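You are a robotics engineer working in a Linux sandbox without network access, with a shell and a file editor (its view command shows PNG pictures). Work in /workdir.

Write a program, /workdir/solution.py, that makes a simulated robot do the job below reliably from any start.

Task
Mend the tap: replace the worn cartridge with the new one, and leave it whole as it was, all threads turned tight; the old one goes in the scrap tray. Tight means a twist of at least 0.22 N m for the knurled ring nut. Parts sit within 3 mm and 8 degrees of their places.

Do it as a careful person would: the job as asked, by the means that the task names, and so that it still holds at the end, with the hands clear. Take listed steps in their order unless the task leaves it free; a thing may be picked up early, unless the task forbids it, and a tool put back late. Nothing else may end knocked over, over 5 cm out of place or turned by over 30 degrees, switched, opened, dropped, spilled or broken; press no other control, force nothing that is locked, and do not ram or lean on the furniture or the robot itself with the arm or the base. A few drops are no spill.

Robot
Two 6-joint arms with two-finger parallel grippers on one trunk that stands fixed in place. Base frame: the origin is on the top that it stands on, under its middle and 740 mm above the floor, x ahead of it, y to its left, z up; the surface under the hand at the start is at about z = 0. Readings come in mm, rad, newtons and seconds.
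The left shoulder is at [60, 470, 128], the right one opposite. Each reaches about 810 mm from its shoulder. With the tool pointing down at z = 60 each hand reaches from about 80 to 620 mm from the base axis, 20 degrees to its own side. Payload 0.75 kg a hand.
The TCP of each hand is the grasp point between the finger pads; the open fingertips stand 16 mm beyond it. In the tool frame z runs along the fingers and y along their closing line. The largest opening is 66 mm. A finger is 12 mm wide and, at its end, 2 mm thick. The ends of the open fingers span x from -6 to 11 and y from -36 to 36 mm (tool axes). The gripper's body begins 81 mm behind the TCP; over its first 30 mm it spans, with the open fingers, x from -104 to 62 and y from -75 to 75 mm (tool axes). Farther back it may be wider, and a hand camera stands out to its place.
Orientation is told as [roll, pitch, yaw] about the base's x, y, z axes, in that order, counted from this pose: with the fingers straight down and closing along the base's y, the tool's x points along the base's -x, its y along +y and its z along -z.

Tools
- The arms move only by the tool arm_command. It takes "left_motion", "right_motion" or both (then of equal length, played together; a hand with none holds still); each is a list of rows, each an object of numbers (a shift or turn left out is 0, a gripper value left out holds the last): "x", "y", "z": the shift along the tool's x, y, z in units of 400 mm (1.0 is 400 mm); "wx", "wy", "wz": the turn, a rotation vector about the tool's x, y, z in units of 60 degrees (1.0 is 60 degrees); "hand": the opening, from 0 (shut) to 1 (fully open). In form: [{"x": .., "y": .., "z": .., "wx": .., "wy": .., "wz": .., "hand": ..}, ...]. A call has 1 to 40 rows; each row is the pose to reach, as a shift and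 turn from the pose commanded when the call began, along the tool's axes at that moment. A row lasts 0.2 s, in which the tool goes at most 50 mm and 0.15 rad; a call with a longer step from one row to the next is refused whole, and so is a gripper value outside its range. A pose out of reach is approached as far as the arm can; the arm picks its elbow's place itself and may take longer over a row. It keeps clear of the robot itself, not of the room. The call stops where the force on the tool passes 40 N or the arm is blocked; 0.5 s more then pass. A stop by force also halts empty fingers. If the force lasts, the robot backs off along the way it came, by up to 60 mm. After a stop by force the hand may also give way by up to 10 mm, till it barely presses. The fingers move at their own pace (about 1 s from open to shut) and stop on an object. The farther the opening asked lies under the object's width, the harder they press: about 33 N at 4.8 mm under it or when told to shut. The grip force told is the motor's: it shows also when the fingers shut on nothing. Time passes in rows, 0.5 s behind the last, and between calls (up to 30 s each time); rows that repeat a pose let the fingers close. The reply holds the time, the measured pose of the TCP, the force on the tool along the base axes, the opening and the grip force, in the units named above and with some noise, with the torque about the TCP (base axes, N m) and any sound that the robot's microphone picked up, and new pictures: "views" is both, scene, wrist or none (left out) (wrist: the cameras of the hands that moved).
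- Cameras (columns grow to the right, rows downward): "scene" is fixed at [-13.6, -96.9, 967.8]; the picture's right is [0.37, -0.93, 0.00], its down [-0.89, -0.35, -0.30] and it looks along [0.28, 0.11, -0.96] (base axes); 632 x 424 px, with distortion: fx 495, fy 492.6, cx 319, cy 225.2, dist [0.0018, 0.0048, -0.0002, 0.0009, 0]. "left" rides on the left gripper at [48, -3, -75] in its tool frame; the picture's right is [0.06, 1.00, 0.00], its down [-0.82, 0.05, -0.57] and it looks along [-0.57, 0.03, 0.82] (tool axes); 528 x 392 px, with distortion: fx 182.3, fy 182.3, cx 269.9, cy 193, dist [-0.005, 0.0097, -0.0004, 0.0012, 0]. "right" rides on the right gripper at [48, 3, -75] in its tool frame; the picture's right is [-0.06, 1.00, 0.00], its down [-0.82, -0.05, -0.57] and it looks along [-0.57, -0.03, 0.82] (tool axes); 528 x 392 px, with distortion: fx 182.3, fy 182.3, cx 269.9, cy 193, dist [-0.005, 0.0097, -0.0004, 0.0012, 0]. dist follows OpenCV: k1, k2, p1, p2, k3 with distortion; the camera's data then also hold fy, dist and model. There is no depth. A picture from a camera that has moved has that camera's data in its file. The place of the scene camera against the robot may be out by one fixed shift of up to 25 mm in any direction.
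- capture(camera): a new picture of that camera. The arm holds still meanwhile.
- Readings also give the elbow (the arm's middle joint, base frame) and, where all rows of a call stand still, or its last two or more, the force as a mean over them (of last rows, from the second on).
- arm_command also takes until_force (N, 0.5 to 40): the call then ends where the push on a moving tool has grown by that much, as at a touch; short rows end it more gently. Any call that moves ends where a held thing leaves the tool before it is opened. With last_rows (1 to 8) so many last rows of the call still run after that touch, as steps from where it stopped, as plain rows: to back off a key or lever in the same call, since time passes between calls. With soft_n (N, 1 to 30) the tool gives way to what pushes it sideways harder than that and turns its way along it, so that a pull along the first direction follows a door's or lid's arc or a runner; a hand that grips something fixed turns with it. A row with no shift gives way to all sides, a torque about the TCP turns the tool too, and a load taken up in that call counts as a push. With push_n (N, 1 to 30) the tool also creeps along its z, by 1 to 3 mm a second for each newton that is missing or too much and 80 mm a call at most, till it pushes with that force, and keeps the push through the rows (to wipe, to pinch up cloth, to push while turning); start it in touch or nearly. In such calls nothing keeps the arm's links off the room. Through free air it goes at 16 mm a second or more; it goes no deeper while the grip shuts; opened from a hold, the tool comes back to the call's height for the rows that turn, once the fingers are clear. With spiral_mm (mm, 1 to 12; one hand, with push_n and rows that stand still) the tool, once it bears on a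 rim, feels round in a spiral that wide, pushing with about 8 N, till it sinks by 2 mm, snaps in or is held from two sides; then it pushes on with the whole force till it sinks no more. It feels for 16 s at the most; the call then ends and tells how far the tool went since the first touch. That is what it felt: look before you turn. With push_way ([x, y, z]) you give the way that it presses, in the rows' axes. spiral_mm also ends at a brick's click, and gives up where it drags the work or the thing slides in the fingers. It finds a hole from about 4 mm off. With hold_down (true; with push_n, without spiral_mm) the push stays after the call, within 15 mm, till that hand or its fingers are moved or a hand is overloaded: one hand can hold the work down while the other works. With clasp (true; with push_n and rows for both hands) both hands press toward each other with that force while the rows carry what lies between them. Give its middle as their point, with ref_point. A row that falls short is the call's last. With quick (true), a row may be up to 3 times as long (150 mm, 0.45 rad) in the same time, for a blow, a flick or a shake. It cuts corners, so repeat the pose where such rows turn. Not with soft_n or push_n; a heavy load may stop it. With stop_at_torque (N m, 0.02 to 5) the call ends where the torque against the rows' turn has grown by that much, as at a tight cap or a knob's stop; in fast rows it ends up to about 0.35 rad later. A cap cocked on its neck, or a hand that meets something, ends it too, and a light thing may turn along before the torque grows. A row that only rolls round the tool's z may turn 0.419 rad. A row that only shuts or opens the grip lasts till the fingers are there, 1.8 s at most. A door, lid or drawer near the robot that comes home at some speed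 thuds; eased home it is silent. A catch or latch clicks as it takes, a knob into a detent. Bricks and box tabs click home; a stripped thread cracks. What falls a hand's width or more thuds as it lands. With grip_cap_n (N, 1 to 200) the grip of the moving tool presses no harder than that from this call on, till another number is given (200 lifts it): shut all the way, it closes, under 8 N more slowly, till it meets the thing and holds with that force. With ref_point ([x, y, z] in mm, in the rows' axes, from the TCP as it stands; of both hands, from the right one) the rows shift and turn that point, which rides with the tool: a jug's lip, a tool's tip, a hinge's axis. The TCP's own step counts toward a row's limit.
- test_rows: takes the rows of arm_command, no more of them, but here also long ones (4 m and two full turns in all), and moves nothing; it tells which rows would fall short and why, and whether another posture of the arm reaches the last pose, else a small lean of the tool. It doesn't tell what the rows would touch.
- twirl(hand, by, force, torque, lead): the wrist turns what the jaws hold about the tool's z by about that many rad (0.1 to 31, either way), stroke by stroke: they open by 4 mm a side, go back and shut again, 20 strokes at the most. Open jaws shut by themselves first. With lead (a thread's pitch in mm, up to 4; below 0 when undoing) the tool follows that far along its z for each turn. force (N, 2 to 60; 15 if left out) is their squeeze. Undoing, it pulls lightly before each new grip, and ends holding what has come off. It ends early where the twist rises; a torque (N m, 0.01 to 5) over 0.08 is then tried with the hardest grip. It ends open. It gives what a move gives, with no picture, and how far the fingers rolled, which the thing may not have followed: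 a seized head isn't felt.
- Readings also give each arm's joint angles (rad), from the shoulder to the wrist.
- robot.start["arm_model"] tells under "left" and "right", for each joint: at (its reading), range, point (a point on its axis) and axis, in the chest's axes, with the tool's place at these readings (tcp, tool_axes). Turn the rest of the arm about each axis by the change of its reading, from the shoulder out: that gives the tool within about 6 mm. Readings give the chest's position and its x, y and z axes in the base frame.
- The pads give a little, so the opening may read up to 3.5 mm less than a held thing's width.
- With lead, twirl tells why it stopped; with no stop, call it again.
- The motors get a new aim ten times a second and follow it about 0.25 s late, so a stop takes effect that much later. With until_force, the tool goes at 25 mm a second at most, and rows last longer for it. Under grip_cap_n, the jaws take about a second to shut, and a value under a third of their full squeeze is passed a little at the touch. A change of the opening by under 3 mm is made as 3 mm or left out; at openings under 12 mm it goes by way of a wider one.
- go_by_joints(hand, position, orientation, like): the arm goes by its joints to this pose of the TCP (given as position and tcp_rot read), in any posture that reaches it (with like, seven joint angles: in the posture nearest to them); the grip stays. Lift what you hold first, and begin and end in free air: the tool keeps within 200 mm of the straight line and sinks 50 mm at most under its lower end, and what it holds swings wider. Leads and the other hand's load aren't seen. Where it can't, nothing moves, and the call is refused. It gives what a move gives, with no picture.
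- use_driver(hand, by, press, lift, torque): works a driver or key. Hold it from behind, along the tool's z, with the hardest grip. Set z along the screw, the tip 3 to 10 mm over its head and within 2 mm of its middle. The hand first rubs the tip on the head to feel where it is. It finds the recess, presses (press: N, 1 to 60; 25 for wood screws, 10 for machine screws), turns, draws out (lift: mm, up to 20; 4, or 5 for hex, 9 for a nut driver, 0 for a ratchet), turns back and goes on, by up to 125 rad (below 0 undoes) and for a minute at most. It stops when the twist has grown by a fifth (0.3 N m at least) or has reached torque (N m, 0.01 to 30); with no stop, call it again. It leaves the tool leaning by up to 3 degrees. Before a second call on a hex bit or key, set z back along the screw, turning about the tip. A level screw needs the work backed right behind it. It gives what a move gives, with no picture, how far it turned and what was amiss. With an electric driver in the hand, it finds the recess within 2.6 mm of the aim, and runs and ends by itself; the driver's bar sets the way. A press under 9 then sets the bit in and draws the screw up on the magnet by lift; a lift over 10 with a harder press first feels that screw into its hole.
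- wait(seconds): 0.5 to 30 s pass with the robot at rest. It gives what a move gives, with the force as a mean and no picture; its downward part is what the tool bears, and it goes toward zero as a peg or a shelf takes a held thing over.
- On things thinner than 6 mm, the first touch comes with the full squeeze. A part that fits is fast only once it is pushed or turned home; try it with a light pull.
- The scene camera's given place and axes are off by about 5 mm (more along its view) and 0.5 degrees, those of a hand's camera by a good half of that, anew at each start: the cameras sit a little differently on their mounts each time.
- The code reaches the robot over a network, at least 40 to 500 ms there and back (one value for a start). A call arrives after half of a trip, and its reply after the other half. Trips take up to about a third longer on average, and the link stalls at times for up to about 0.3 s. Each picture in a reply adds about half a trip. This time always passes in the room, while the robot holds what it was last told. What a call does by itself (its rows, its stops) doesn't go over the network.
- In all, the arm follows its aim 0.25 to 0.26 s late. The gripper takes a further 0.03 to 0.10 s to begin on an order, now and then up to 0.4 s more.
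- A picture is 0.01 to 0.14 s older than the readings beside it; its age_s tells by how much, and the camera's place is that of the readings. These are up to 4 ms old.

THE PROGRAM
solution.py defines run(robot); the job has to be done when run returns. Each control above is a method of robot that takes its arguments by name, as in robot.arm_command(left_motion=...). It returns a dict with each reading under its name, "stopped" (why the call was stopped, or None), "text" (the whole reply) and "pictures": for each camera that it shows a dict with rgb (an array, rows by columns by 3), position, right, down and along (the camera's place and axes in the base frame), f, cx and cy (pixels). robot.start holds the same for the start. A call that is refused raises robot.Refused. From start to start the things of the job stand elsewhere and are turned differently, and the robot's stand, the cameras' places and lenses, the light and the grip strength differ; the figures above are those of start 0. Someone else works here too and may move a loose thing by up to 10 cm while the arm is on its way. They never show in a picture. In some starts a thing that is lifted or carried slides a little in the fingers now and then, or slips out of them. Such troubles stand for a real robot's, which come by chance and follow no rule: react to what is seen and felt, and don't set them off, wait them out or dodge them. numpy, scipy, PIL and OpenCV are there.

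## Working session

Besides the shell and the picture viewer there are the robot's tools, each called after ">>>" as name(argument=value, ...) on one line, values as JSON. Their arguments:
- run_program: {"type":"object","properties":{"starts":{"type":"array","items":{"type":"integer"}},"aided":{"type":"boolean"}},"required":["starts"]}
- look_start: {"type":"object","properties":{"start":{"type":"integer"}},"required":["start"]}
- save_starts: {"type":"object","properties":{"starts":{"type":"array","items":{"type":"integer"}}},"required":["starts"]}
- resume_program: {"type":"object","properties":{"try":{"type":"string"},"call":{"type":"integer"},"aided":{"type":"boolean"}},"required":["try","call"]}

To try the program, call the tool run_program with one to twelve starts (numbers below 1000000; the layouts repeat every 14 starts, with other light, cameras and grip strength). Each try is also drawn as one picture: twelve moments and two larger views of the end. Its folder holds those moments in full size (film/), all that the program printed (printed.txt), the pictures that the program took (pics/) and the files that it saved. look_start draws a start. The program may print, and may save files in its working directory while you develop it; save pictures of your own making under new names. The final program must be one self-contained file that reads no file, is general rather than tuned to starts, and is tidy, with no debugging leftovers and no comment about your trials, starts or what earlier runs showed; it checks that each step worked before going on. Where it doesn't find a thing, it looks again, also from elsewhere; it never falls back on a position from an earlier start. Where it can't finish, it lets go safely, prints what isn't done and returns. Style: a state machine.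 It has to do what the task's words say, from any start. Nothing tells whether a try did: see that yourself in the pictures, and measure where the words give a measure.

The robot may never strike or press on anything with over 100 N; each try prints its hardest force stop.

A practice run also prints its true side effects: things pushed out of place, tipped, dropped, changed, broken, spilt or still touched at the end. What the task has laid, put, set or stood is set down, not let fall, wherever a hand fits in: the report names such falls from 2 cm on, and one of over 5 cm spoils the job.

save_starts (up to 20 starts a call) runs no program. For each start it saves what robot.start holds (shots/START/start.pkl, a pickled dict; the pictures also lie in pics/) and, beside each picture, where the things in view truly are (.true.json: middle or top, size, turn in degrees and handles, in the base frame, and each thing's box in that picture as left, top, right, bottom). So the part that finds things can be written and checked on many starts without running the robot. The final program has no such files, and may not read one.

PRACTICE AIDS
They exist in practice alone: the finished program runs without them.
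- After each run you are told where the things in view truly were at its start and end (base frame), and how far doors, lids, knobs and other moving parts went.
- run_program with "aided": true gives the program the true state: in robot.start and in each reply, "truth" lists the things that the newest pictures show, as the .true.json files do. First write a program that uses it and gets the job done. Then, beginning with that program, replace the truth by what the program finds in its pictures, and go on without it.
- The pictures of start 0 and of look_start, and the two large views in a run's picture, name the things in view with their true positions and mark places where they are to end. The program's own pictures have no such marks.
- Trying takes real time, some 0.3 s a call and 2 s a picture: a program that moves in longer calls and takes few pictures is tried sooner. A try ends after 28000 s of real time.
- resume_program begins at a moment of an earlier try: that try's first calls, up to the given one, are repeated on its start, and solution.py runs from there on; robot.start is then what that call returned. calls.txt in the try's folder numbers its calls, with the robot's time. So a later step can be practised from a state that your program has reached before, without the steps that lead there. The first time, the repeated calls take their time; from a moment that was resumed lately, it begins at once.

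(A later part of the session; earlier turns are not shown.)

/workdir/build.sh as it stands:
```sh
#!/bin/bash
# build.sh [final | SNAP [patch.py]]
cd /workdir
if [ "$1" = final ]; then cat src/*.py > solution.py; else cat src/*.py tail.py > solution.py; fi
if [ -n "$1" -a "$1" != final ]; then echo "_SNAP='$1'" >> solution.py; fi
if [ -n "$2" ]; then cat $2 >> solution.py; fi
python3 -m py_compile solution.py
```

```bash
cd /workdir && sed -n 1,330p src/g_*.py
```

```text
# ---------------------------------------------------------------- the worker

class Worker:
    """The moves and looks that the steps of the job are made of.  main is the arm that works at the tap."""

    def __init__(self, robot):
        self.link = Link(robot)
        self.arms = [Arm(self.link, side) for side in ("left", "right")]
        self.bench = Bench(self.arms)
        self.arm = self.main = None
        self.sightings, self.scene_shift, self.tap_yaw = [], np.zeros(3), 0.0

    def travel(self, goal):
        self.arm.go(*self.bench.route(self.arm, goal), pace=30 if self.arm.part else 45)

    def stand_aside(self, arm):
        side = np.sign(arm.chain.shoulder[1])
        goal = hand_down((220, 330 * side, 300), -side * np.pi / 2)
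        if norm(gap_between(arm.tool, goal)[:3]) > 30:
            arm.go(*(self.bench.route(arm, goal) if self.bench.tap is not None else [goal]))

    def use(self, arm):
        """Changes over to an arm, whose errors are measured when it is first needed."""
        if self.arm not in (None, arm):
            self.stand_aside(self.arm)
        self.arm = arm
        if self.main and not arm.measured:
            foot = self.bench.tap[:3, 3]
            bearing = heading(foot - arm.chain.shoulder)
            while not arm.chain.reaches(foot, 225):
                foot = foot - 20 * along(bearing)
            self.measure([hand_down(foot + 215 * UP, bearing + roll) for roll in (-0.7, 0.7)])

    def measure(self, tools):
        """Looks at the tap from some poses, and fits the arms' errors to what is seen; gives the tap's pose."""
        arm, tap, pieces = self.arm, self.bench.tap, tap_pieces(self.bench.stack)
        for tool in tools:
            self.travel(tool)
            view = arm.look(self.bench.loose.items())
            guess = view.best_of(pieces, tap, shifted(tap, grid(steps(14, 2), steps(14, 2), steps(12, 4))), 1.5)
            fit = view.fit(pieces, guess, view.tool, [3, 3, 3, 1, 1, 1.5], (5, 3, 2, 1.5))
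            if fit.share(0) > 0.7 and fit.share() > 0.6:
                self.sightings.append((view, fit))
                tap = calibrate(self.arms, tap, self.sightings)
        arm.measured = True
        return tap

    def scene_view(self):
        picture = Picture(self.link.call("capture", camera="scene")["pictures"]["scene"])
        view = View(picture, pose(self.scene_shift) @ picture.place)
        view.screens = self.bench.things()
        return view

    def look(self):
        view = self.arm.look(self.bench.things())
        self.bench.review(view)
        return view

    def views_over(self, point, height):
        """Views of a point of the table from above, with the wrist rolled in several ways; first those in which
        the tap hides the least."""
        point = point * [1, 1, 0]
        arm = self.arm if self.arm.chain.reaches(point, height + 10) else min(self.arms, key=lambda each: each.chain.distance(point))
        tools = [hand_down(point + height * UP, heading(point - arm.chain.shoulder) + roll) for roll in (0, 1.3, -1.3, 2.5, -2.5)]
        tap = self.bench.tap[:3, 3]
        for tool in sorted(tools, key=lambda each: -min(norm((carry(each, arm.stated_mount[:3, 3]) - tap)[:2]), 130))[:3]:
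            if self.bench.best_pose(arm, [tool], [0], hand_points(), least=15) is not None:
                self.use(arm)
                self.travel(tool)
                yield self.look()

    def views_round(self, place):
        """Views of the table from more and more places, beginning near a point."""
        yield from self.views_over(place, 205)
        self.stand_aside(self.arm)
        yield self.scene_view()
        for point in sorted(grid([330, 150], [-280, -90, 90, 280], [0.0]), key=lambda each: norm(each - place)):
            yield from self.views_over(point, 205)

    def sight_tap(self, view, stack):
        """Corrects the tap's pose by a view from close by."""
        fit = view.without(PLATE, BODY, *stack).fit(tap_pieces(stack), self.bench.tap, view.tool, [1, 1, 1, 0.25, 0.25, 0.6])
        if fit.share(0) > 0.6 and fit.count(0) > 20:
            self.bench.tap = fit.pose
        return fit

    def view_top(self):
        """Looks at the tap from above; gives the fit of its topmost part, or None if that isn't there."""
        bench, part = self.bench, self.bench.stack[-1]
        self.use(self.main)
        self.travel(hand_on(bench.tap, bench.top() + 36, self.tap_yaw))
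        view = self.look()
        self.sight_tap(view, bench.stack[:-1])
        fit = find_on_tap(view, part, bench.seat(part))
        if fit and abs(fit.rise) < 2:
            self.sight_tap(view, bench.stack)
            fit = find_on_tap(view, part, bench.seat(part))
        return fit

    def take_hold(self, part, frame, tool):
        """Brings the open hand round a part, along its fingers, and grips it."""
        arm = self.arm
        clear = backed(tool, 22 - carry(inverse(tool) @ frame, part.shell)[:, 2].min())
        arm.go(clear, pace=20)
        arm.settle(clear, side=2.5, height=5, lean=2, tries=2)
        arm.go(backed(tool, 7), pace=20)
        arm.settle(tool)
        arm.close_on(part, frame)

    def grip_top(self, part, fit):
        """Grips the topmost part of the tap where it has just been seen."""
        tool = self.bench.any_grip(self.arm, part, fit.pose) if fit.crooked else hand_on(fit.pose, part.grip, self.tap_yaw, 1.5)
        if tool is None:
            raise Trouble(f"no hand can get at the {part.name}")
        if fit.crooked:
            self.travel(backed(tool, 55))
        self.take_hold(part, fit.pose, tool)

    def let_go(self):
        """Opens the fingers and draws the hand back off the part."""
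        arm = self.arm
        clear = 30 - carry(arm.grasp, arm.part.shell)[:, 2].min()
        arm.open(min(OPEN, arm.width + 18))
        arm.go(backed(arm.tool, clear), pace=20)
        arm.open()

    def on_tap(self):
        """The position of the foot of the part in the hand, in the tap's axes."""
        return carry(inverse(self.bench.tap), self.arm.load[:3, 3])

    def slide_to(self, height, aim=(0, 0, 0)):
        """Moves the part in the hand along the tap's axis, or at aim from it, till its foot is at a height."""
        arm, way = self.arm, np.sign(height - self.on_tap()[2])
        for _ in range(20):
            now = self.on_tap()[2]
            if (now - height) * way > -3:
                return
            goal = level_with(arm.load, self.bench.tap @ pose(aim + (now + np.clip(height - now, -10, 10)) * UP))
            arm.step(gap_between(arm.tool, goal @ inverse(arm.grasp)), pace=4)
        raise Trouble(f"the {arm.part.name} does not slide along the tap")

    def lower_on(self, aim):
        """Lowers the part in the hand, with its foot at aim from the tap's axis, till it is stopped; gives its foot's
        height.  Short steps one way keep the joints sliding, and press only lightly on a rim."""
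        arm, part, stalls = self.arm, self.arm.part, 0
        self.slide_to(part.entry + 12, aim)
        self.sight_tap(self.look(), self.bench.stack)
        for _ in range(30):
            now, tap = self.on_tap(), self.bench.tap
            if stalls > 2 or now[2] < part.seat + 1.5:
                break
            guided = now[2] < part.entry - 4
            stride = min(6, now[2] - part.seat) if guided else 2.5
            goal = tap @ pose(now + np.clip(aim - now, -3, 3) * [1, 1, 0] * (not guided) - stride * UP)
            goal = level_with(arm.load, goal) if lean_of(inverse(tap) @ arm.load) > 0.9 * DEG else pose(goal[:3, 3], arm.load[:3, :3])
            arm.step(gap_between(arm.tool, goal @ inverse(arm.grasp)))
            stalls = stalls + 1 if now[2] - self.on_tap()[2] < 0.3 * stride else 0
        return self.on_tap()[2]

    def set_down(self, spot):
        """Lowers the part in the hand onto a spot till it is felt to touch, and lets go."""
        arm, part, tool = self.arm, self.arm.part, self.bench.placing(self.arm, spot, room=6.0)
        if tool is None:
            raise Trouble(f"there is no room for the {part.name}")
        self.travel(pose(14 * UP) @ tool)
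        arm.settle(pose(9 * UP) @ tool, side=4, height=4, lean=1.5, tries=2)
        for _ in range(5):
            before = arm.tool[2, 3] - tool[2, 3]
            touched = arm.shift(-(max(before, 0) + 9) * UP, pace=3, until_force=5)
            height = arm.tool[2, 3] - tool[2, 3]
            if touched and (height < 2.5 or before - height < 0.7 and height < 15):
                break
        else:
            raise Trouble(f"the {part.name} did not come down on the table")
        frame = pose(-height * UP) @ arm.load
        self.bench.loose[part] = level_with(frame, upright(np.r_[frame[:2, 3], spot[2]])) if frame[2, 2] > 0.9 else frame
        self.let_go()

    def grip_nut(self, frame, roll):
        """Grips the ring nut on the tap, anew if it is in the hand, with the wrist rolled so far."""
        arm, nut = self.arm, self.bench.nut
        yaw = arm.chain.bearing(frame) + roll
        if not arm.part:
            self.travel(hand_on(self.bench.tap, self.bench.top() + 30, yaw))
            return self.take_hold(nut, frame, hand_on(frame, nut.grip, yaw))
        arm.open()
        arm.roll(arm.chain.roll_of(arm.tool) - roll)
        arm.settle(hand_on(frame, nut.grip, yaw))
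        arm.close_on(nut, frame)

    def lifts(self):
        """Tries with a light pull whether the nut in the hand is off its thread; leaves it lifted if it is."""
        arm, low = self.arm, self.arm.tool[2, 3]
        for _ in range(3):
            arm.shift(6 * self.bench.tap[:3, 2], pace=3)
            if arm.tool[2, 3] - low > 5:
                return True
            if arm.value("contact_force")[2] < -12:
                break
        arm.shift((low - arm.tool[2, 3] - 2) * UP, pace=3)
        return False

    def turn_tight(self, last):
        """Turns the nut in the hand on till the wrist's roll is last; tells whether it got tight before that."""
        arm = self.arm
        for _ in range(8):
            left = arm.chain.roll_of(arm.tool) - last
            if left < 0.15:
                break
            if arm.roll(left, pace=0.07, stop_at_torque=0.15):
                twists = []
                while len(twists) < (20 if max(twists, default=0) > TWIST / 2 else 12):
                    arm.send([(0, 0, 0, 0, 0, 0.015)] * 4)
                    twists.append(arm.value("wrist_torque")[2])
                    if twists[-1] > TWIST or max(twists) > max(LEAST_TWIST, twists[-1] + 0.06):
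                        break
                if max(twists) > LEAST_TWIST:
                    print(f"    the ring nut took a twist of {max(twists):.2f} N m")
                    return True
        return False


# ---------------------------------------------------------------- the job

class Job(Worker):
    """The state machine.  Each state is a method that returns the next one."""

    def __init__(self, robot):
        super().__init__(robot)
        self.part, self.done, self.last_place = None, set(), np.array([250.0, 0, 0])
        self.pushes, self.fallen = Counter(), set()

    def run(self):
        state, setbacks = self.survey, Counter()
        for _ in range(150):
            print(f"{self.link.readings['t']:6.0f} s  {state.__name__} {self.part.name if self.part else ''}")
            try:
                state = state()
            except (Trouble, self.link.robot.Refused) as trouble:
                print(f"Setback: {trouble}")
                setbacks[state.__name__, self.part] += 1
                state = self.recover if max(setbacks.values()) < 5 else None
            if state is None:
                break
        self.withdraw()

    def survey(self):
        """Finds the tap, and measures the errors of the arms on it."""
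        bench = self.bench
        for arm in self.arms:
            self.stand_aside(arm)
        scene, wrists = self.scene_view(), [arm.look() for arm in self.arms]
        afar = [(view, fit) for view in wrists for fit in [fit_tap_afresh(view, bench.stack)] if fit]
        for lead in [fit.pose for _, fit in afar] + [box for _, box in find_boxes(scene, 120, 100, 8, SLATE, 4)]:
            foot = lead[:3, 3] * [1, 1, 0]
            arm = min(self.arms, key=lambda each: each.chain.distance(foot))
            if not arm.chain.reaches(foot, 230) or norm(foot) < 100:
                continue
            self.use(arm)
            across = min((heading(lead[:3, 0]) + side * np.pi / 2 for side in (-1, 1)),
                         key=lambda yaw: abs(arm.chain.roll_of(hand_down(foot, yaw))))
            arm.go(hand_down(foot + min(260, arm.chain.ceiling(foot)) * UP, across))
            view = arm.look()
            fit = fit_tap_afresh(view, bench.stack)
            if fit:
                break
        else:
            raise Trouble("the tap is not found")
        self.sightings = [(view, fit)]
        bench.tap = calibrate(self.arms, fit.pose, self.sightings)
        self.sightings += [(far, seen) for far, seen in afar if apart(seen.pose, fit.pose) < 80]
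        self.tap_yaw = bench.view_yaw(arm)
        low, high = bench.stroke(arm)
        rolls = sorted(np.clip([-1.8, 0, 1.8], low, high), key=lambda roll: -abs(wrap(self.tap_yaw - arm.chain.bearing(bench.tap)) - roll))
        yaws = [arm.chain.bearing(bench.tap) + roll for roll in rolls[:2]] + [self.tap_yaw]
        bench.tap = self.measure([hand_on(bench.tap, 215, yaw) for yaw in yaws])
        for view in wrists:
            view.tool = view.reading @ view.arm.error(view.joints, view.arm.offsets)
            view.place = view.tool @ view.arm.camera(view.arm.camera_tilt)
        frames = shifted(bench.tap, grid(steps(42, 2), steps(42, 2), [0.0]))
        self.scene_shift = bench.tap[:3, 3] - scene.best_of(tap_pieces(bench.stack), bench.tap, frames, 1.5)[:3, 3]
        scene.place = pose(self.scene_shift) @ scene.place
        self.main, bench.views = arm, wrists + [scene]
        return self.take_stock

    def take_stock(self):
        """Notes where the other things are, and how the lever stands."""
        bench = self.bench
        for view in bench.views:
            view.screens = bench.things()
        bench.note_leaflet(find_leaflet(bench.views[-1]))
        fits = [fit for fit in (bench.find(view, bench.new, self.last_place, 400) for view in bench.views) if fit]
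        if fits:
            bench.loose[bench.new] = upright(max(fits, key=lambda fit: fit.score).pose[:3, 3] * [1, 1, 0])
        bench.tray = find_tray(*bench.views)
        fit = self.view_top()
        if fit:
            bench.lever_turn = wrap(heading(fit.pose[:3, 0]) - heading(bench.tap[:3, 0]))
        return self.choose

    def choose(self):
        """Picks the part to deal with next, and what to do with it."""
        bench = self.bench
        for self.part in bench.parts:
            if self.part not in bench.stack and self.part not in bench.loose:
                return self.search
        if bench.tray is None:
            return self.search_tray
        if bench.worn in bench.stack:
            self.part = bench.stack[-1]
            return self.unscrew if self.part is bench.nut else self.take_off
        self.part = next((part for part in bench.parts if part not in self.done), None)
        if self.part is None:
            return None
        if self.part in bench.stack:
            return self.tighten if self.part is bench.nut else self.check_seat
        if self.part is bench.worn and bench.in_tray(bench.loose[self.part][:3, 3]):
            return self.check_tray
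        return self.fetch

    def deliver(self):
        """Decides where the part in the hand goes."""
        bench, arm = self.bench, self.arm
        if self.part is bench.worn:
            return self.scrap if bench.tray is not None and arm.chain.reaches(bench.tray[:3, 3], 120) else self.park
        due = self.part is next(part for part in bench.parts if part not in self.done)
        return self.put_on if due and arm is self.main and bench.can_mount(arm, self.tap_yaw) else self.park
```

```bash
cd /workdir && sed -n 331,610p src/g_*.py
```

```text
    def missing(self):
        """Strikes a part off the place where it was thought to be."""
        bench = self.bench
        if self.part in bench.stack:
            bench.stack.remove(self.part)
        self.last_place = bench.loose.pop(self.part, bench.tap)[:3, 3]
        raise Trouble(f"the {self.part.name} is not where it was")

    def take_off(self):
        """Grips the topmost part of the tap."""
        fit = self.view_top()
        if fit is None:
            return self.missing
        self.grip_top(self.part, fit)
        return self.lift_off

    def unscrew(self):
        """Turns the ring nut off stroke by stroke, with a light pull after each."""
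        bench, fit = self.bench, self.view_top()
        if fit is None:
            return self.missing
        if fit.rise > 6:
            self.grip_top(bench.nut, fit)
            if self.lifts():
                return self.lift_off
        low, high = bench.stroke(self.arm)
        for turned in np.arange(0, 40, high - low):
            rise = min(fit.rise + PITCH * turned / (2 * np.pi), max(fit.rise, 6))
            self.grip_nut(level_with(fit.pose, bench.seat(bench.nut, rise)), low)
            self.arm.roll(low - high)
            if self.lifts():
                return self.lift_off
        raise Trouble("the ring nut does not come off")

    def lift_off(self):
        """Draws the part in the hand up off the tap."""
        self.bench.stack.remove(self.part)
        self.slide_to(self.bench.top() + 12)
        return self.deliver

    def arm_onward(self):
        """The arm that brings the present part to its end."""
        if self.part is self.bench.worn and self.bench.tray is not None:
            return min(self.arms, key=lambda arm: arm.chain.distance(self.bench.tray[:3, 3]))
        return self.main

    def park(self):
        """Stands the part in the hand on a bare spot from where it can be taken on."""
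        bench, arm, onward = self.bench, self.arm, self.arm_onward()
        for spot in bench.free_spots([arm, onward], arm.load[:3, 3]):
            tool = bench.placing(arm, spot)
            if tool is not None and bench.grip(onward, self.part, upright(spot, heading((tool @ arm.grasp)[:3, 0]))) is not None:
                with suppress(Trouble):
                    way = bench.route(arm, pose(30 * UP) @ tool)
                    break
        else:
            raise Trouble(f"there is no room for the {self.part.name}")
        arm.go(*way, pace=30)
        self.look()
        self.set_down(spot)
        return self.choose

    def fetch(self):
        """Picks a part up from the table, once a close look has shown it where it was expected."""
        bench, part = self.bench, self.part
        arms = sorted(self.arms, key=lambda arm: arm is not self.arm_onward())
        for _ in range(5):
            frame = bench.loose[part]
            arm = next((arm for arm in arms if bench.any_grip(arm, part, frame) is not None), None)
            if arm is None:
                raise Trouble(f"no hand can get at the {part.name}")
            self.use(arm)
            planned = bench.any_grip(arm, part, frame)
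            self.travel(backed(planned, 62))
            view = self.look()
            fit = bench.find(view, part, carry(frame, part.middle), 130, part in self.fallen)
            if fit is None:
                return self.missing
            frame = bench.loose[part] = level_with(fit.pose, upright(fit.pose[:3, 3])) if fit.pose[2, 2] > 0.9 else fit.pose
            tool = bench.any_grip(arm, part, frame)
            if tool is not None and apart(tool, planned) < 14:
                self.take_hold(part, frame, tool)
                del bench.loose[part]
                arm.go(pose(20 * UP) @ arm.tool, pace=12)
                self.look()
                return self.deliver
        raise Trouble(f"the {part.name} is not seen clearly")

    def scrap(self):
        """Stands the worn cartridge in the middle of the tray."""
        bench, arm = self.bench, self.arm
        for _ in range(4):
            spot = np.r_[bench.tray[:2, 3], 4]
            tool = bench.placing(arm, spot)
            if tool is None:
                return self.park
            self.travel(pose(42 * UP) @ tool)
            bench.tray = find_tray(self.look())
            if bench.tray is None:
                return self.park
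            if norm(bench.tray[:2, 3] - spot[:2]) < 25:
                self.set_down(np.r_[bench.tray[:2, 3], 4])
                return self.choose
        raise Trouble("the tray is not seen clearly")

    def check_tray(self):
        """Makes sure by sight that the worn cartridge is in the tray."""
        bench, place = self.bench, self.bench.loose[self.part][:3, 3]
        for view in chain([self.look()], islice(self.views_round(place), 3)):
            fit, tray = bench.find(view, self.part, place, 130, True), find_tray(view)
            if fit and tray is not None:
                bench.loose[self.part], bench.tray = fit.pose, tray
                if bench.in_tray(carry(fit.pose, self.part.middle)):
                    self.done.add(self.part)
                return self.choose
        return self.missing

    def put_on(self):
        """Puts the part in the hand on the tap: the nut is started on its thread, the others are pushed home."""
        bench, arm, part, yaw = self.bench, self.arm, self.part, self.tap_yaw
        self.travel(bench.mounting(arm, bench.top() + 20, yaw))
        self.sight_tap(self.look(), bench.stack)
        if not bench.can_mount(arm, yaw):
            return self.park
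        if part is bench.nut:
            low, high = bench.stroke(arm)
            yaw = arm.chain.bearing(bench.tap) + high
            self.travel(bench.mounting(arm, bench.top() + 20, yaw))
        arm.settle(bench.mounting(arm, bench.top() + 15, yaw), side=2, height=4, lean=0.8, tries=3)
        self.link.snapped = False
        if part is bench.nut:
            self.lower_on(np.zeros(3))
            arm.roll(high - low, push_n=5)
        elif any(self.lower_on(aim) < part.entry - 3.5 for aim in np.r_[np.zeros((1, 3)), spots(2.2, 0, 6)]):
            arm.press(FIRM_PUSH, -bench.tap[:3, 2], self.on_tap()[2] - part.seat + 4)
        else:
            self.slide_to(bench.top() + 12)
            raise Trouble(f"the {part.name} does not go on")
        bench.stack.append(part)
        self.let_go()
        return self.choose

    def check_seat(self):
        """Makes sure by sight, and by its snap if it has one, that the topmost part is home."""
        bench, part, fit = self.bench, self.part, self.view_top()
        if fit is None:
            return self.missing
        askew = abs(gap_between(bench.seat(part), fit.pose)[5]) * part.has_handle
        print(f"    it sits {fit.rise:.1f} mm over its seat{' and has snapped in' * self.link.snapped}")
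        if fit.rise > 14 or fit.crooked or askew > 4.5 * DEG:
            return self.take_off
        sure = self.link.snapped or self.pushes[part] > 1
        if fit.rise < (2.7 if sure else 1.2) and (sure or part is bench.new):
            self.done.add(part)
            self.link.snapped = False
            return self.choose
        return self.push_home if self.pushes[part] < 2 else self.take_off

    def push_home(self):
        """Presses on the topmost part with the fingertips."""
        bench, arm, part = self.bench, self.arm, self.part
        self.pushes[part] += 1
        self.link.snapped = False
        fit = self.view_top()
        if fit is None:
            return self.missing
        tool = hand_on(bench.seat(part, max(fit.rise, 0)), part.ledge + 16, self.tap_yaw, 2.5)
        arm.go(backed(tool, 12), pace=20)
        arm.settle(backed(tool, 8), side=1.2, height=3)
        arm.open(38 if part is bench.shroud else 0)
        arm.press(FIRM_PUSH + 1.5 * self.pushes[part], -bench.tap[:3, 2], 15 + fit.rise)
        arm.go(backed(arm.tool, 6), pace=10)
        arm.open()
        return self.check_seat

    def tighten(self):
        """Turns the ring nut on stroke by stroke till it is tight, and makes sure by sight that it is down."""
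        bench, fit = self.bench, self.view_top()
        if fit is None:
            return self.missing
        if fit.rise > 12.5 or fit.crooked:
            return self.unscrew
        low, high = bench.stroke(self.arm)
        for turned in np.arange(0, 2 * np.pi * (max(fit.rise, 0) / PITCH + 1.5), high - low):
            rise = max(fit.rise - PITCH * turned / (2 * np.pi), 0)
            self.grip_nut(level_with(fit.pose, bench.seat(bench.nut, rise)), high)
            if fit.rise > 5 and not turned:
                self.arm.roll(high - low, push_n=5)
            elif self.turn_tight(low):
                break
        else:
            raise Trouble("the ring nut does not get tight")
        self.let_go()
        fit = self.view_top()
        if fit and fit.rise > 1.8:
            print(f"Setback: the ring nut has jammed {fit.rise:.1f} mm over its seat")
            return self.unscrew
        self.done.add(bench.nut)
        return self.choose

    def recover(self):
        """Gets the hand free after a setback, and finds out what has become of the part."""
        bench, arm, part = self.bench, self.arm, self.arm and self.arm.part
        if self.main is None:
            return self.survey
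        if part is None:
            arm.open()
            arm.go(backed(arm.tool, 30), pace=15)
            return self.choose
        self.last_place = carry(arm.load, part.middle)
        bench.loose.pop(part, None)
        if arm.gap < 4:
            bench.stack += [part] * (part not in bench.stack and norm(self.on_tap()[:2]) < 130)
            arm.part = None
            arm.go(backed(arm.tool, 30), pace=15)
            arm.open()
            return self.choose
        if norm(self.on_tap()[:2]) < 25 and self.on_tap()[2] < bench.top() + 3:
            bench.stack += [part] * (part not in bench.stack)
            self.let_go()
            return self.choose
        sunk = arm.gap < arm.width - 7
        arm.width, arm.grasp = arm.gap, pose(24 * sunk * UP) @ arm.grasp
        arm.go(pose(20 * UP) @ arm.tool, pace=12)
        self.look()
        return self.park if sunk else self.deliver

    def search(self):
        """Looks for a part whose place is not known, and makes sure of each lead from close by."""
        bench, part, refuted = self.bench, self.part, []
        self.fallen.add(part)
        for view in self.views_round(self.last_place):
            lead = bench.find(view, part, self.last_place, 400, True, refuted)
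            if lead is None:
                continue
            place, bench.loose[part] = carry(lead.pose, part.middle), lead.pose
            for close in islice(self.views_over(place, 165 if norm(place - bench.tap[:3, 3]) < 130 else 110), 2):
                fit = bench.find(close, part, place, 40, True)
                if fit and fit.score > 0.55:
                    bench.loose[part] = fit.pose
                    return self.choose
            refuted.append(place)
            del bench.loose[part]
        raise Trouble(f"the {part.name} is not found")

    def search_tray(self):
        for view in self.views_round(self.arm.tool[:3, 3]):
            self.bench.tray = find_tray(view)
            if self.bench.tray is not None:
                return self.choose
        raise Trouble("the tray is not found")

    def withdraw(self):
        """Puts down what is still in the hand, takes the hand out of the way and says how the job stands."""
        arm, failures = self.arm, (Trouble, self.link.robot.Refused)
        if arm and arm.part and arm.part not in self.bench.stack:
            with suppress(*failures):
                self.part = arm.part
                self.park()
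        if arm and arm.part and arm.part not in self.bench.stack:
            with suppress(*failures):
                arm.shift(-carry(arm.load, arm.part.shell)[:, 2].min() * UP, pace=5, until_force=10)
        if arm:
            with suppress(*failures):
                arm.open()
                arm.go(backed(arm.tool, 30), pace=15)
                self.stand_aside(arm)
        undone = [part.name for part in self.bench.parts if part not in self.done]
        print(f"Not done: these are not in their places: {', '.join(undone)}." if undone else "The tap is mended.")


def run(robot):
    Job(robot).run()
```

```bash
cd /workdir && ./build.sh final && python3 lint.py | head; wc -l solution.py; cat tail.py | head -80; cat t14.py; cat st.sh ev.sh
```

```text
undefined self in top
undefined part in top
1960 lines; longest 139
1959 solution.py


# ==== dev tail
import pickle as _pk, time as _tm, traceback as _tb, sys as _sys
np.set_printoptions(precision=1, suppress=True, linewidth=220)
_LOG=[];_N=[0];_TRUTH={};_DBG=open('debug.txt','w')
def dbg(*a): _print(*a,file=_DBG,flush=True)
_print=print
def print(*a,**k):
    if 'Traceback' in str(a[0]) or 'Error' in str(a[0]) or 'Trouble' in str(a[0]) or 'cpu' in str(a[0]) or str(a[0])[:1].isalpha() and len(str(a[0]))<300: _print(*a,**k)
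    if 'file' not in k: dbg('=====',*a)
class _Proxy:
    def __init__(s,r): s.r=r;s.start=r.start;s.Refused=r.Refused;_LOG.append(('start',None,r.start))
    def __getattr__(s,name):
        def f(**k):
            _N[0]+=1
            try: rep=getattr(s.r,name)(**k)
            except s.r.Refused as e:
                dbg(_N[0],'REFUSED',e);_LOG.append((name,k,str(e)));raise
            _LOG.append((name,k,rep))
            for t in rep.get('truth') or []:
                if 'centre' in t:_TRUTH[t['name']]=t
            fr=_sys._getframe(2);who=[]
            while fr and fr.f_code.co_name!='run': who.append(fr.f_code.co_name);fr=fr.f_back
            who='<'.join(w for w in who if w not in('send','follow'))
            if name=='arm_command':
                h='left' if 'left_motion' in k else 'right';row=k[h+'_motion'][-1];arm=[a for a in _JOB[0].arms if a.side==h][0]
                p=np.array(rep[h+'_position']);old=arm.link.readings;arm.link.readings={**old,**rep};T=arm.tool;ld=''
                tap=_JOB[0].bench.tap
                if tap is not None and norm(T[:2,3]-tap[:2,3])<25:
                    X=inverse(tap)@(T@arm.grasp if arm.part else T);ld=f"{'part' if arm.part else 'tcp'}@tap {X[:3,3]} {X[:2,2]/DEG}"
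                arm.link.readings=old
                extra=[l for l in rep['text'].split('\n') if not l.startswith(('left','right','chest','t:'))]
                dbg(_N[0],rep['t'],who,h[0],len(k[h+'_motion']),np.array([row['x'],row['y'],row['z']])*400,round(row['wz']*60),{a:b for a,b in k.items() if 'motion' not in a and a not in('views','push_way')} or '','|',T[:3,3],round(yaw_of_hand(T)/DEG),ld,'F',np.array(rep[h+'_contact_force']),'Tz',rep[h+'_wrist_torque'][2],'gap',rep[h+'_finger_gap'],(rep['stopped'] or '').replace('the force on the tool changed by as much as was asked','FORCE')[:150],' '.join(extra)[:300])
            else: dbg(_N[0],name,k,who)
            if 0: dbg('      truth',[(t['name'][:9],t['centre'],t['yaw'],t['tilt']) for t in rep['truth'] if 'centre' in t and 'leaf' not in t['name'] and 'tray' not in t['name']])
            return rep
        return f
_JOB=[None];_SNAP=None
def _patch(job): pass
def _wrap_fit(obj,name):
    old=getattr(obj,name) if obj else globals()[name]
    def f(*a,**k):
        r=old(*a,**k);view=[x for x in a if isinstance(x,View)][0];part=[x.name for x in a if isinstance(x,Part)]
        if r is None: dbg('      ',name,part,'None');return r
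        rel=inverse(view.tool)@r.pose if name=='find_held' else r.pose
        dbg('      ',name,part,rel[:3,3],'lean',rel[:2,2]/DEG,'yaw',round(heading(rel[:3,0])/DEG,1),'share',[round(r.share(l),2) for l in sorted(set(r.edges.label))],len(r.edges),'rise',round(getattr(r,'rise',0),2),'score',round(float(getattr(r,'score',0)),2))
        _FITS.append((_N[0],name,r.edges.points,r.frame,r.good));return r
    setattr(obj,name,f) if obj else globals().__setitem__(name,f)
_FITS=[]
for _o,_n in((None,'find_held'),(None,'find_part'),(None,'fit_tap_afresh'),(Worker,'sight_tap'),(None,'find_on_tap')):_wrap_fit(_o,_n)
def run(robot):
    t0=_tm.process_time()
    try:
        proxy=_Proxy(robot)
        if _SNAP:
            class U(_pk.Unpickler):
                def persistent_load(s,k): return proxy if k=='robot' else globals()[k]
            job,state,_N[0]=U(open(f'/workdir/snaps/{_SNAP}.pkl','rb')).load();_JOB[0]=job
            for old,new in zip(job.bench.parts,tap_parts()): old.__dict__.update(new.__dict__)
            fresh=Job(type('R',(),dict(start=job.link.first))) if hasattr(job.link,'first') else None
            if fresh:
                for a,b in [(job,fresh),(job.bench,fresh.bench),(job.link,fresh.link)]+list(zip(job.arms,fresh.arms)):
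                    for k,v in b.__dict__.items(): a.__dict__.setdefault(k,v)
            for x,y,r,top in job.bench.fixtures:
                if r==12 and top==40: job.bench.open&=(TABLE_CELLS[...,0]<x-10)|(np.abs(TABLE_CELLS[...,1]-y)>12)
            job.survey=getattr(job,state)
            _patch(job)
        else: _JOB[0]=Job(proxy);_JOB[0].link.first=robot.start
        _JOB[0].run()
    except Exception:
        print('Error',_JOB[0] and _JOB[0].part and _JOB[0].part.name,[f.name for f in _tb.extract_tb(_sys.exc_info()[2])][2:],_tb.format_exc().split('\n')[-2]);dbg(_tb.format_exc())
    finally:
        _pk.dump((_LOG,_FITS),open('log.pkl','wb'));print('cpu',round(_tm.process_time()-t0))
from t9 import *
import time,sys
from multiprocessing import Pool
def one(k):
    c=C[k];t=time.time();f=refind(c);t=time.time()-t
    tr=c['true'];mid=f and carry(f.pose,(c['part'].shell.min(0)+c['part'].shell.max(0))/2)
    err=norm((mid-tr['centre'])[:2]) if f and tr else None
    return c['id'],c['part'].name,c['who'],c['share'] and round(c['share'],2),f and (mid.round().tolist(),int(np.arccos(f.pose[2,2].clip(-1,1))/DEG),round(float(f.score),2)),round(t,1),tr and (tr['centre'],tr['tilt']),err,f and draw(c['view'],f,label=c['id'])
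C=[c for r in (sys.argv[1:] or ['*']) for c in cases('find_part',runs=r)]
with Pool(2) as p: R=p.map(one,range(len(C)),1)
good=[r for r in R if r[4] and (r[7] is None or r[7]<16 and abs(r[4][1]-r[6][1])<15)]
print(len(R),'cases',len(good),'good; lowest',sorted((r[4][2],r[0],r[1][:4]) for r in good)[:6],'max t',max(r[5] for r in R))
odd=[r for r in R if not any(r is g for g in good) and (r[4] or r[3] or r[2]!='take_stock' and r[2]!='<genexpr>')]
for r in odd: print(*r[:7])
ims=[r[8] for r in odd if r[4]][:15]
if ims: sheet(ims)
#!/bin/bash
# st.sh RUN [from line pattern]: the states of a run in brief
grep "=====" runs/$1/debug.txt | grep -v " choose \| deliver " | sed -E 's/===== +//; s/ s  / /; s/ cartridge//; s/ring //' | tr '\n' ';' | cut -c${2:-1}-; echo
#!/bin/bash
# ev.sh RUN PATTERN [n] [width]: lines of debug.txt from the first match on
n=$(grep -n "$2" runs/$1/debug.txt | head -1 | cut -d: -f1); sed -n "$n,+${3:-20}p" runs/$1/debug.txt | sed -E 's/ +/ /g; s/<[a-z_<]*<([a-z_]+) /<\1 /; s/rise 0 //; s/score 0.0//' | cut -c1-${4:-210}
```

>>> run_program(starts=[107,109,110,111])

```text
start 107: the program ran to its end; ended at 372 s after 187 calls; force stops 0; side effects: none; picture: runs/027_start107/film.png
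truly, at the start (base frame, mm): new cartridge middle [194.0, -82.0, 31.0], turned 82.0 degrees; chrome shroud middle [215.0, 50.0, 99.0], turned -90.0 degrees; tap lever middle [215.0, 18.0, 137.0], turned -90.0 degrees; scrap tray top [225.0, -300.0, 4.0], turned -90.0 degrees; mixer tap leaflet middle [417.0, -116.0, 133.0], turned -84.0 degrees; scrap tray middle [225.0, -300.0, 15.0], turned -90.0 degrees
truly, at the end (base frame, mm): new cartridge middle [194.0, -82.0, 31.0], turned 82.0 degrees; knurled ring nut middle [192.0, 279.0, 14.0], turned 74.0 degrees; chrome shroud middle [267.0, 205.0, 21.0], turned -105.0 degrees; tap lever middle [61.0, 233.0, 13.0], turned -127.0 degrees; worn cartridge middle [112.0, -72.0, 17.0], turned -17.0 degrees; scrap tray top [225.0, -300.0, 4.0], turned -90.0 degrees; scrap tray middle [225.0, -300.0, 15.0], turned -90.0 degrees; mixer tap leaflet middle [417.0, -116.0, 133.0], turned -84.0 degrees
     0 s  survey 
    37 s  take_stock 
    47 s  choose 
    47 s  take_off lever
    54 s  lift_off lever
    59 s  deliver lever
    59 s  park lever
    77 s  choose lever
    77 s  take_off shroud
    88 s  lift_off shroud
    99 s  deliver shroud
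    99 s  park shroud
   116 s  choose shroud
   116 s  unscrew ring nut
   188 s  lift_off ring nut
   196 s  deliver ring nut
   196 s  park ring nut
   213 s  choose ring nut
   213 s  take_off worn cartridge
   234 s  lift_off worn cartridge
Setback: the worn cartridge slipped in the fingers
   241 s  recover worn cartridge
   244 s  choose worn cartridge
   244 s  take_off worn cartridge
   256 s  lift_off worn cartridge
   261 s  deliver worn cartridge
   261 s  park worn cartridge
   277 s  choose worn cartridge
   277 s  fetch worn cartridge
Setback: the fingers did not close on the worn cartridge
   308 s  recover worn cartridge
   310 s  choose worn cartridge
   310 s  fetch worn cartridge
Setback: the fingers did not close on the worn cartridge
   322 s  recover worn cartridge
   325 s  choose worn cartridge
   325 s  fetch worn cartridge
Setback: the fingers did not close on the worn cartridge
   336 s  recover worn cartridge
   338 s  choose worn cartridge
   338 s  fetch worn cartridge
Setback: the fingers did not close on the worn cartridge
   351 s  recover worn cartridge
   353 s  choose worn cartridge
   353 s  fetch worn cartridge
Setback: the fingers did not close on the worn cartridge
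Not done: these are not in their places: worn cartridge, new cartridge, ring nut, shroud, lever.

start 109: the program ran to its end; ended at 522 s after 295 calls; force stops 0; side effects: none; picture: runs/027_start109/film.png
truly, at the start (base frame, mm): new cartridge middle [251.0, -192.0, 31.0], turned 149.0 degrees; chrome shroud middle [215.0, -50.0, 99.0], turned -90.0 degrees; tap lever middle [215.0, -82.0, 137.0], turned -90.0 degrees; scrap tray top [225.0, -400.0, 4.0], turned -90.0 degrees; scrap tray middle [225.0, -400.0, 15.0], turned -90.0 degrees; mixer tap leaflet middle [510.0, -324.0, 133.0], turned -86.0 degrees
truly, at the end (base frame, mm): new cartridge middle [215.0, -49.0, 109.0], turned 109.0 degrees; chrome shroud middle [215.0, -50.0, 99.0], turned -91.0 degrees; tap lever middle [216.0, -81.0, 137.0], turned -89.0 degrees; worn cartridge middle [223.0, -399.0, 35.0], turned -31.0 degrees; scrap tray top [225.0, -400.0, 4.0], turned -90.0 degrees; scrap tray middle [225.0, -400.0, 15.0], turned -90.0 degrees; mixer tap leaflet middle [510.0, -324.0, 133.0], turned -86.0 degrees
     0 s  survey 
    36 s  take_stock 
    45 s  choose 
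    45 s  take_off lever
    52 s  lift_off lever
    56 s  deliver lever
    56 s  park lever
    71 s  choose lever
    71 s  take_off shroud
    84 s  lift_off shroud
    93 s  deliver shroud
    93 s  park shroud
   108 s  choose shroud
   108 s  unscrew ring nut
   165 s  lift_off ring nut
   172 s  deliver ring nut
   172 s  park ring nut
   187 s  choose ring nut
   187 s  take_off worn cartridge
   213 s  lift_off worn cartridge
   217 s  deliver worn cartridge
   217 s  scrap worn cartridge
   233 s  choose worn cartridge
   233 s  check_tray worn cartridge
   234 s  choose worn cartridge
   234 s  fetch new cartridge
   249 s  deliver new cartridge
   249 s  put_on new cartridge
   274 s  choose new cartridge
   274 s  check_seat new cartridge
    it sits 0.1 mm over its seat
   276 s  choose new cartridge
   276 s  fetch ring nut
   288 s  deliver ring nut
   288 s  put_on ring nut
   328 s  choose ring nut
   328 s  tighten ring nut
    the ring nut took a twist of 0.45 N m
   433 s  choose ring nut
   433 s  fetch shroud
   444 s  deliver shroud
   444 s  put_on shroud
   471 s  choose shroud
   471 s  check_seat shroud
    it sits 0.0 mm over its seat and has snapped in
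   474 s  choose shroud
   474 s  fetch lever
   487 s  deliver lever
   487 s  put_on lever
   511 s  choose lever
   511 s  check_seat lever
    it sits -0.2 mm over its seat and has snapped in
   513 s  choose lever
The tap is mended.

start 110: the program ran to its end; ended at 597 s after 331 calls; force stops 0; side effects: none; picture: runs/027_start110/film.png
truly, at the start (base frame, mm): new cartridge middle [342.0, 87.0, 31.0], turned 135.0 degrees; chrome shroud middle [215.0, 50.0, 99.0], turned -90.0 degrees; tap lever middle [215.0, 18.0, 137.0], turned -90.0 degrees; scrap tray top [225.0, -300.0, 4.0], turned -90.0 degrees; mixer tap leaflet middle [503.0, -182.0, 133.0], turned -94.0 degrees; scrap tray middle [225.0, -300.0, 15.0], turned -90.0 degrees
truly, at the end (base frame, mm): chrome shroud middle [215.0, 50.0, 99.0], turned -95.0 degrees; tap lever middle [214.0, 18.0, 137.0], turned -91.0 degrees; worn cartridge middle [224.0, -305.0, 35.0], turned -135.0 degrees; scrap tray top [225.0, -300.0, 4.0], turned -90.0 degrees; scrap tray middle [225.0, -300.0, 15.0], turned -90.0 degrees; mixer tap leaflet middle [503.0, -182.0, 133.0], turned -94.0 degrees
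     0 s  survey 
    35 s  take_stock 
    44 s  choose 
    44 s  take_off lever
    52 s  lift_off lever
    56 s  deliver lever
    56 s  park lever
    73 s  choose lever
    73 s  take_off shroud
    84 s  lift_off shroud
    94 s  deliver shroud
    94 s  park shroud
   110 s  choose shroud
   110 s  unscrew ring nut
   186 s  lift_off ring nut
   192 s  deliver ring nut
   192 s  park ring nut
   208 s  choose ring nut
   208 s  take_off worn cartridge
   224 s  lift_off worn cartridge
   230 s  deliver worn cartridge
   230 s  park worn cartridge
   245 s  choose worn cartridge
   245 s  fetch worn cartridge
   274 s  deliver worn cartridge
   274 s  scrap worn cartridge
   291 s  choose worn cartridge
   291 s  check_tray worn cartridge
   292 s  choose worn cartridge
   292 s  fetch new cartridge
   312 s  deliver new cartridge
   312 s  put_on new cartridge
   338 s  choose new cartridge
   338 s  check_seat new cartridge
    it sits 0.6 mm over its seat
   340 s  choose new cartridge
   340 s  fetch ring nut
   353 s  deliver ring nut
   353 s  put_on ring nut
   393 s  choose ring nut
   393 s  tighten ring nut
    the ring nut took a twist of 0.46 N m
   498 s  choose ring nut
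   498 s  fetch shroud
   512 s  deliver shroud
   512 s  put_on shroud
   544 s  choose shroud
   544 s  check_seat shroud
    it sits -0.2 mm over its seat and has snapped in
   546 s  choose shroud
   546 s  fetch lever
   559 s  deliver lever
   559 s  put_on lever
   589 s  choose lever
   589 s  check_seat lever
    it sits -0.1 mm over its seat and has snapped in
   592 s  choose lever
The tap is mended.

start 111: the program ran to its end; ended at 577 s after 313 calls; force stops 0; side effects: none; picture: runs/027_start111/film.png
truly, at the start (base frame, mm): new cartridge middle [173.0, -229.0, 31.0], turned -159.0 degrees; chrome shroud middle [215.0, -50.0, 99.0], turned -90.0 degrees; tap lever middle [215.0, -82.0, 137.0], turned -90.0 degrees; scrap tray top [311.0, -206.0, 4.0], turned 159.0 degrees; scrap tray middle [311.0, -206.0, 15.0], turned 159.0 degrees; duct tape middle [660.0, 380.0, 24.0], turned -90.0 degrees; mixer tap leaflet middle [615.0, -121.0, 133.0], turned -81.0 degrees
truly, at the end (base frame, mm): new cartridge middle [215.0, -50.0, 109.0], turned -74.0 degrees; chrome shroud middle [215.0, -50.0, 99.0], turned -86.0 degrees; tap lever middle [214.0, -82.0, 137.0], turned -92.0 degrees; worn cartridge middle [312.0, -206.0, 35.0], turned -106.0 degrees; scrap tray top [311.0, -206.0, 4.0], turned 159.0 degrees; scrap tray middle [311.0, -206.0, 15.0], turned 159.0 degrees
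     0 s  survey 
    38 s  take_stock 
    47 s  choose 
    47 s  take_off lever
    55 s  lift_off lever
    59 s  deliver lever
    59 s  park lever
    74 s  choose lever
    74 s  take_off shroud
    84 s  lift_off shroud
    94 s  deliver shroud
    94 s  park shroud
   109 s  choose shroud
   109 s  unscrew ring nut
   169 s  lift_off ring nut
   176 s  deliver ring nut
   176 s  park ring nut
   189 s  choose ring nut
   189 s  take_off worn cartridge
   218 s  lift_off worn cartridge
   222 s  deliver worn cartridge
   222 s  scrap worn cartridge
   237 s  choose worn cartridge
   237 s  check_tray worn cartridge
   238 s  choose worn cartridge
   238 s  fetch new cartridge
   268 s  deliver new cartridge
   268 s  put_on new cartridge
   303 s  choose new cartridge
   303 s  check_seat new cartridge
    it sits -0.4 mm over its seat
   305 s  choose new cartridge
   305 s  fetch ring nut
   318 s  deliver ring nut
   318 s  put_on ring nut
   358 s  choose ring nut
   358 s  tighten ring nut
    the ring nut took a twist of 0.44 N m
   463 s  choose ring nut
   463 s  fetch shroud
   475 s  deliver shroud
   475 s  put_on shroud
   503 s  choose shroud
   503 s  check_seat shroud
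    it sits 1.6 mm over its seat and has snapped in
   505 s  choose shroud
   505 s  fetch lever
   519 s  deliver lever
   519 s  put_on lever
   545 s  choose lever
   545 s  check_seat lever
    it sits 0.4 mm over its seat
   548 s  push_home lever
   565 s  check_seat lever
    it sits 0.2 mm over its seat and has snapped in
   568 s  choose lever
The tap is mended.
```

View /workdir/runs/027_start107/film.png

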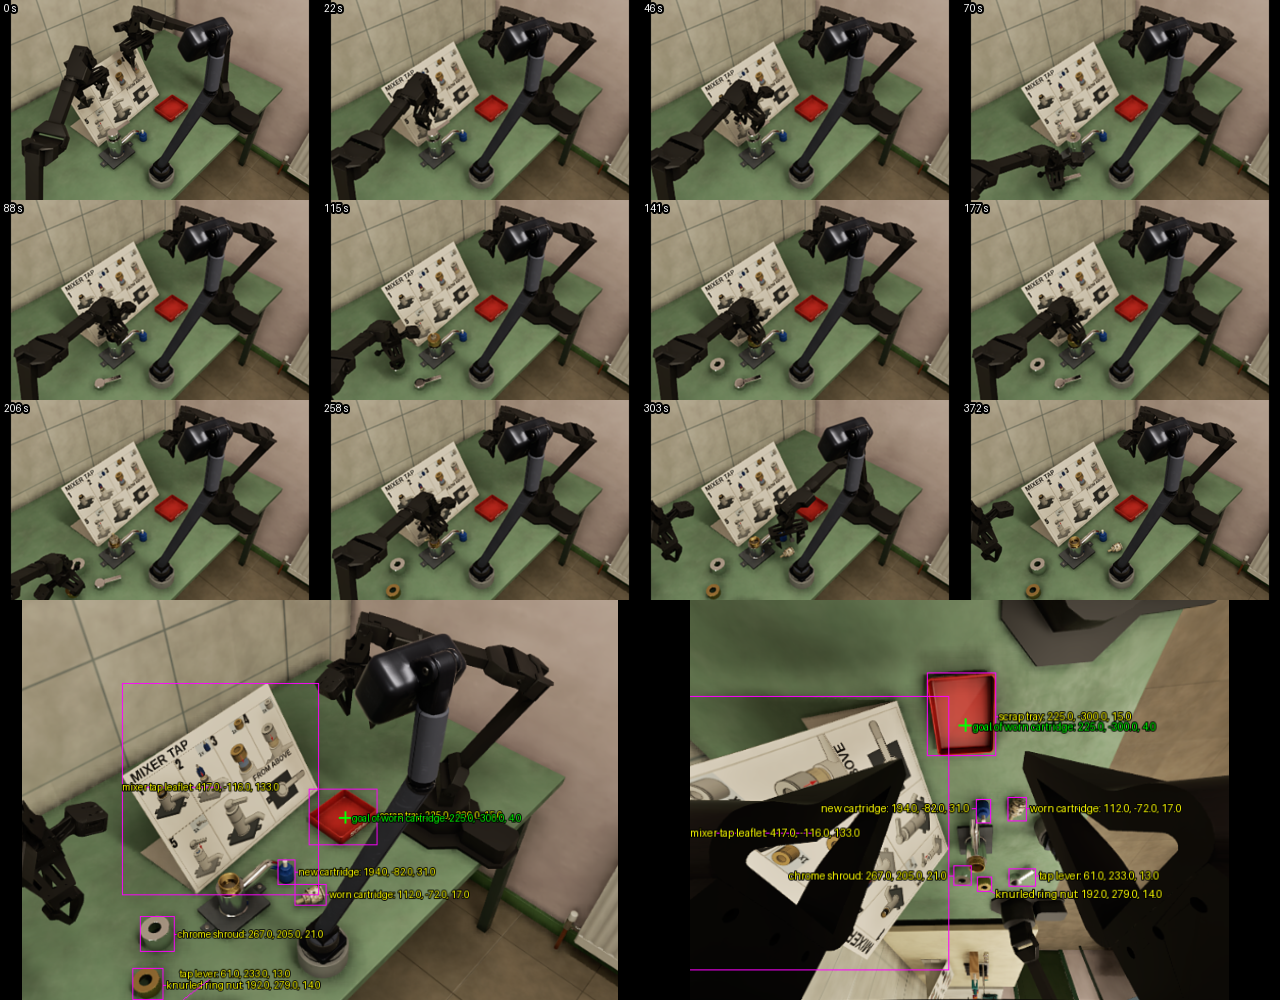

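```bash
cd /workdir && ls runs/027_start107 runs/027_start107/pics | head -60; sed -n 100,160p runs/027_start107/calls.txt | cut -c1-200; cat snap.py replay.py redo.py | head -90
```

```text
runs/027_start107:
calls.txt
film
film.png
pics
printed.txt
solution.py

runs/027_start107/pics:
000_left.json
000_left.png
000_right.json
000_right.png
000_scene.json
000_scene.png
004_scene.json
004_scene.png
005_left.json
005_left.png
006_right.json
006_right.png
009_left.json
009_left.png
011_left.json
011_left.png
016_left.json
016_left.png
019_left.json
019_left.png
022_left.json
022_left.png
023_left.json
023_left.png
036_left.json
036_left.png
046_left.json
046_left.png
064_left.json
064_left.png
074_left.json
074_left.png
120_left.json
120_left.png
132_left.json
132_left.png
146_left.json
146_left.png
158_left.json
158_left.png
169_right.json
169_right.png
172_right.json
172_right.png
175_right.json
175_right.png
184_right.json
184_right.png
195_right.json
195_right.png
205_right.json
100 213.4 s arm_command
101 218.1 s arm_command
102 222.6 s arm_command
103 223.6 s arm_command
104 224.6 s arm_command
105 229.5 s arm_command
106 231.0 s arm_command
107 232.0 s arm_command
108 233.6 s arm_command
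109 235.6 s arm_command
110 237.1 s arm_command
111 238.6 s arm_command
112 240.8 s arm_command
113 242.2 s arm_command
114 244.1 s arm_command
115 245.4 s arm_command
116 246.4 s arm_command
117 249.8 s arm_command
118 251.3 s arm_command
119 252.3 s arm_command
120 253.4 s arm_command
121 254.6 s arm_command
122 256.2 s arm_command
123 258.2 s arm_command
124 259.9 s arm_command
125 261.1 s arm_command
126 265.5 s arm_command
127 266.5 s arm_command
128 269.0 s arm_command
129 270.3 s arm_command
130 272.2 s arm_command
131 273.9 s arm_command
132 275.6 s arm_command
133 276.9 s arm_command
134 281.4 s arm_command
135 282.9 s arm_command
136 286.4 s arm_command
137 287.5 s arm_command
138 291.7 s arm_command
139 292.7 s arm_command
140 298.1 s arm_command
141 299.8 s arm_command
142 301.0 s arm_command
143 303.2 s arm_command
144 304.6 s arm_command
145 305.7 s arm_command
146 307.6 s arm_command
147 309.0 s arm_command
148 310.4 s arm_command
149 311.8 s arm_command
150 312.8 s arm_command
151 314.9 s arm_command
152 316.3 s arm_command
153 317.4 s arm_command
154 318.6 s arm_command
155 319.8 s arm_command
156 321.7 s arm_command
157 323.5 s arm_command
158 325.0 s arm_command
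159 326.3 s arm_command
160 327.3 s arm_command
"snap.py RUN CALL [STATE]: pickles the job of a run at the state that began after that call (numbers as in debug.txt)"
import sys,pickle,os
from replay import *
run,call=sys.argv[1],int(sys.argv[2]);want=sys.argv[3] if len(sys.argv)>3 else None
d='/workdir/runs/'+run;code=open(d+'/solution.py').read();G={'__name__':'x'}
os.chdir('/tmp');exec(compile(code,'sol','exec'),G);r=Fake(d);old=G['dbg']
class P(pickle.Pickler):
    def persistent_id(s,o):
        if isinstance(o,G['_Proxy']): return 'robot'
        if isinstance(o,type) and G.get(o.__name__) is o: return o.__name__
        if isinstance(o,G['Shape']): return next((k for k,v in G.items() if v is o),None)
def hook(*a,**k):
    w=str(a[0]).split()
    if len(w)>2 and w[1]=='s' and G['_N'][0]>=call and want in(None,w[2]):
        name=f"{run}_{G['_N'][0]}";P(open(f'/workdir/snaps/{name}.pkl','wb')).dump((G['_JOB'][0],w[2],G['_N'][0]))
        print('snap',name,a[0]);os._exit(0)
G['print']=hook;sys.stdout.reconfigure(line_buffering=True)
G['run'](r)
import pickle,sys,glob,os
import numpy as np
class End(BaseException): pass
class Fake:
    class Refused(Exception): pass
    def __init__(s,d):
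        s.log,s.fits=pickle.load(open(d+'/log.pkl','rb'));s.start=s.log[0][2];s.i=0
    def __getattr__(s,name):
        def f(**k):
            s.i+=1
            if s.i>=len(s.log): raise End()
            n,k0,rep=s.log[s.i]
            if n!=name: raise End()
            if isinstance(rep,str): raise s.Refused(rep)
            return rep
        return f
def load(d,src=None):
    "replays run d through its own program (or src); returns globals, job"
    G={'__name__':'x'};code=open(src or d+'/solution.py').read().split('# ==== dev tail')[0];exec(compile(code,'sol','exec'),G)
    r=Fake(d);job=G['Job'](r)
    try: job.run()
    except End: print('replay ended at call',r.i)
    except Exception as e:
        import traceback;traceback.print_exc();G['tb']=sys.exc_info()[2]
    return G,job,r
def frames(G):
    tb=G['tb'];out=[]
    while tb: out.append(tb.tb_frame.f_locals);tb=tb.tb_next
    return out
"regenerates debug.txt of a run by replaying it"
import sys,os,tempfile,shutil
from replay import *
d=os.path.abspath(sys.argv[1]);r=Fake(d);r.log=r.log[:int(sys.argv[2])] if len(sys.argv)>2 else r.log
code=open(d+'/solution.py').read().split('# ==== dev tail')[0]+open('/workdir/tail.py').read().replace("_pk.dump((_LOG,_FITS),open('log.pkl','wb'));","")
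os.chdir(d);G={'__name__':'x'};exec(compile(code,'sol','exec'),G)
try: G['run'](r)
except End: pass
```

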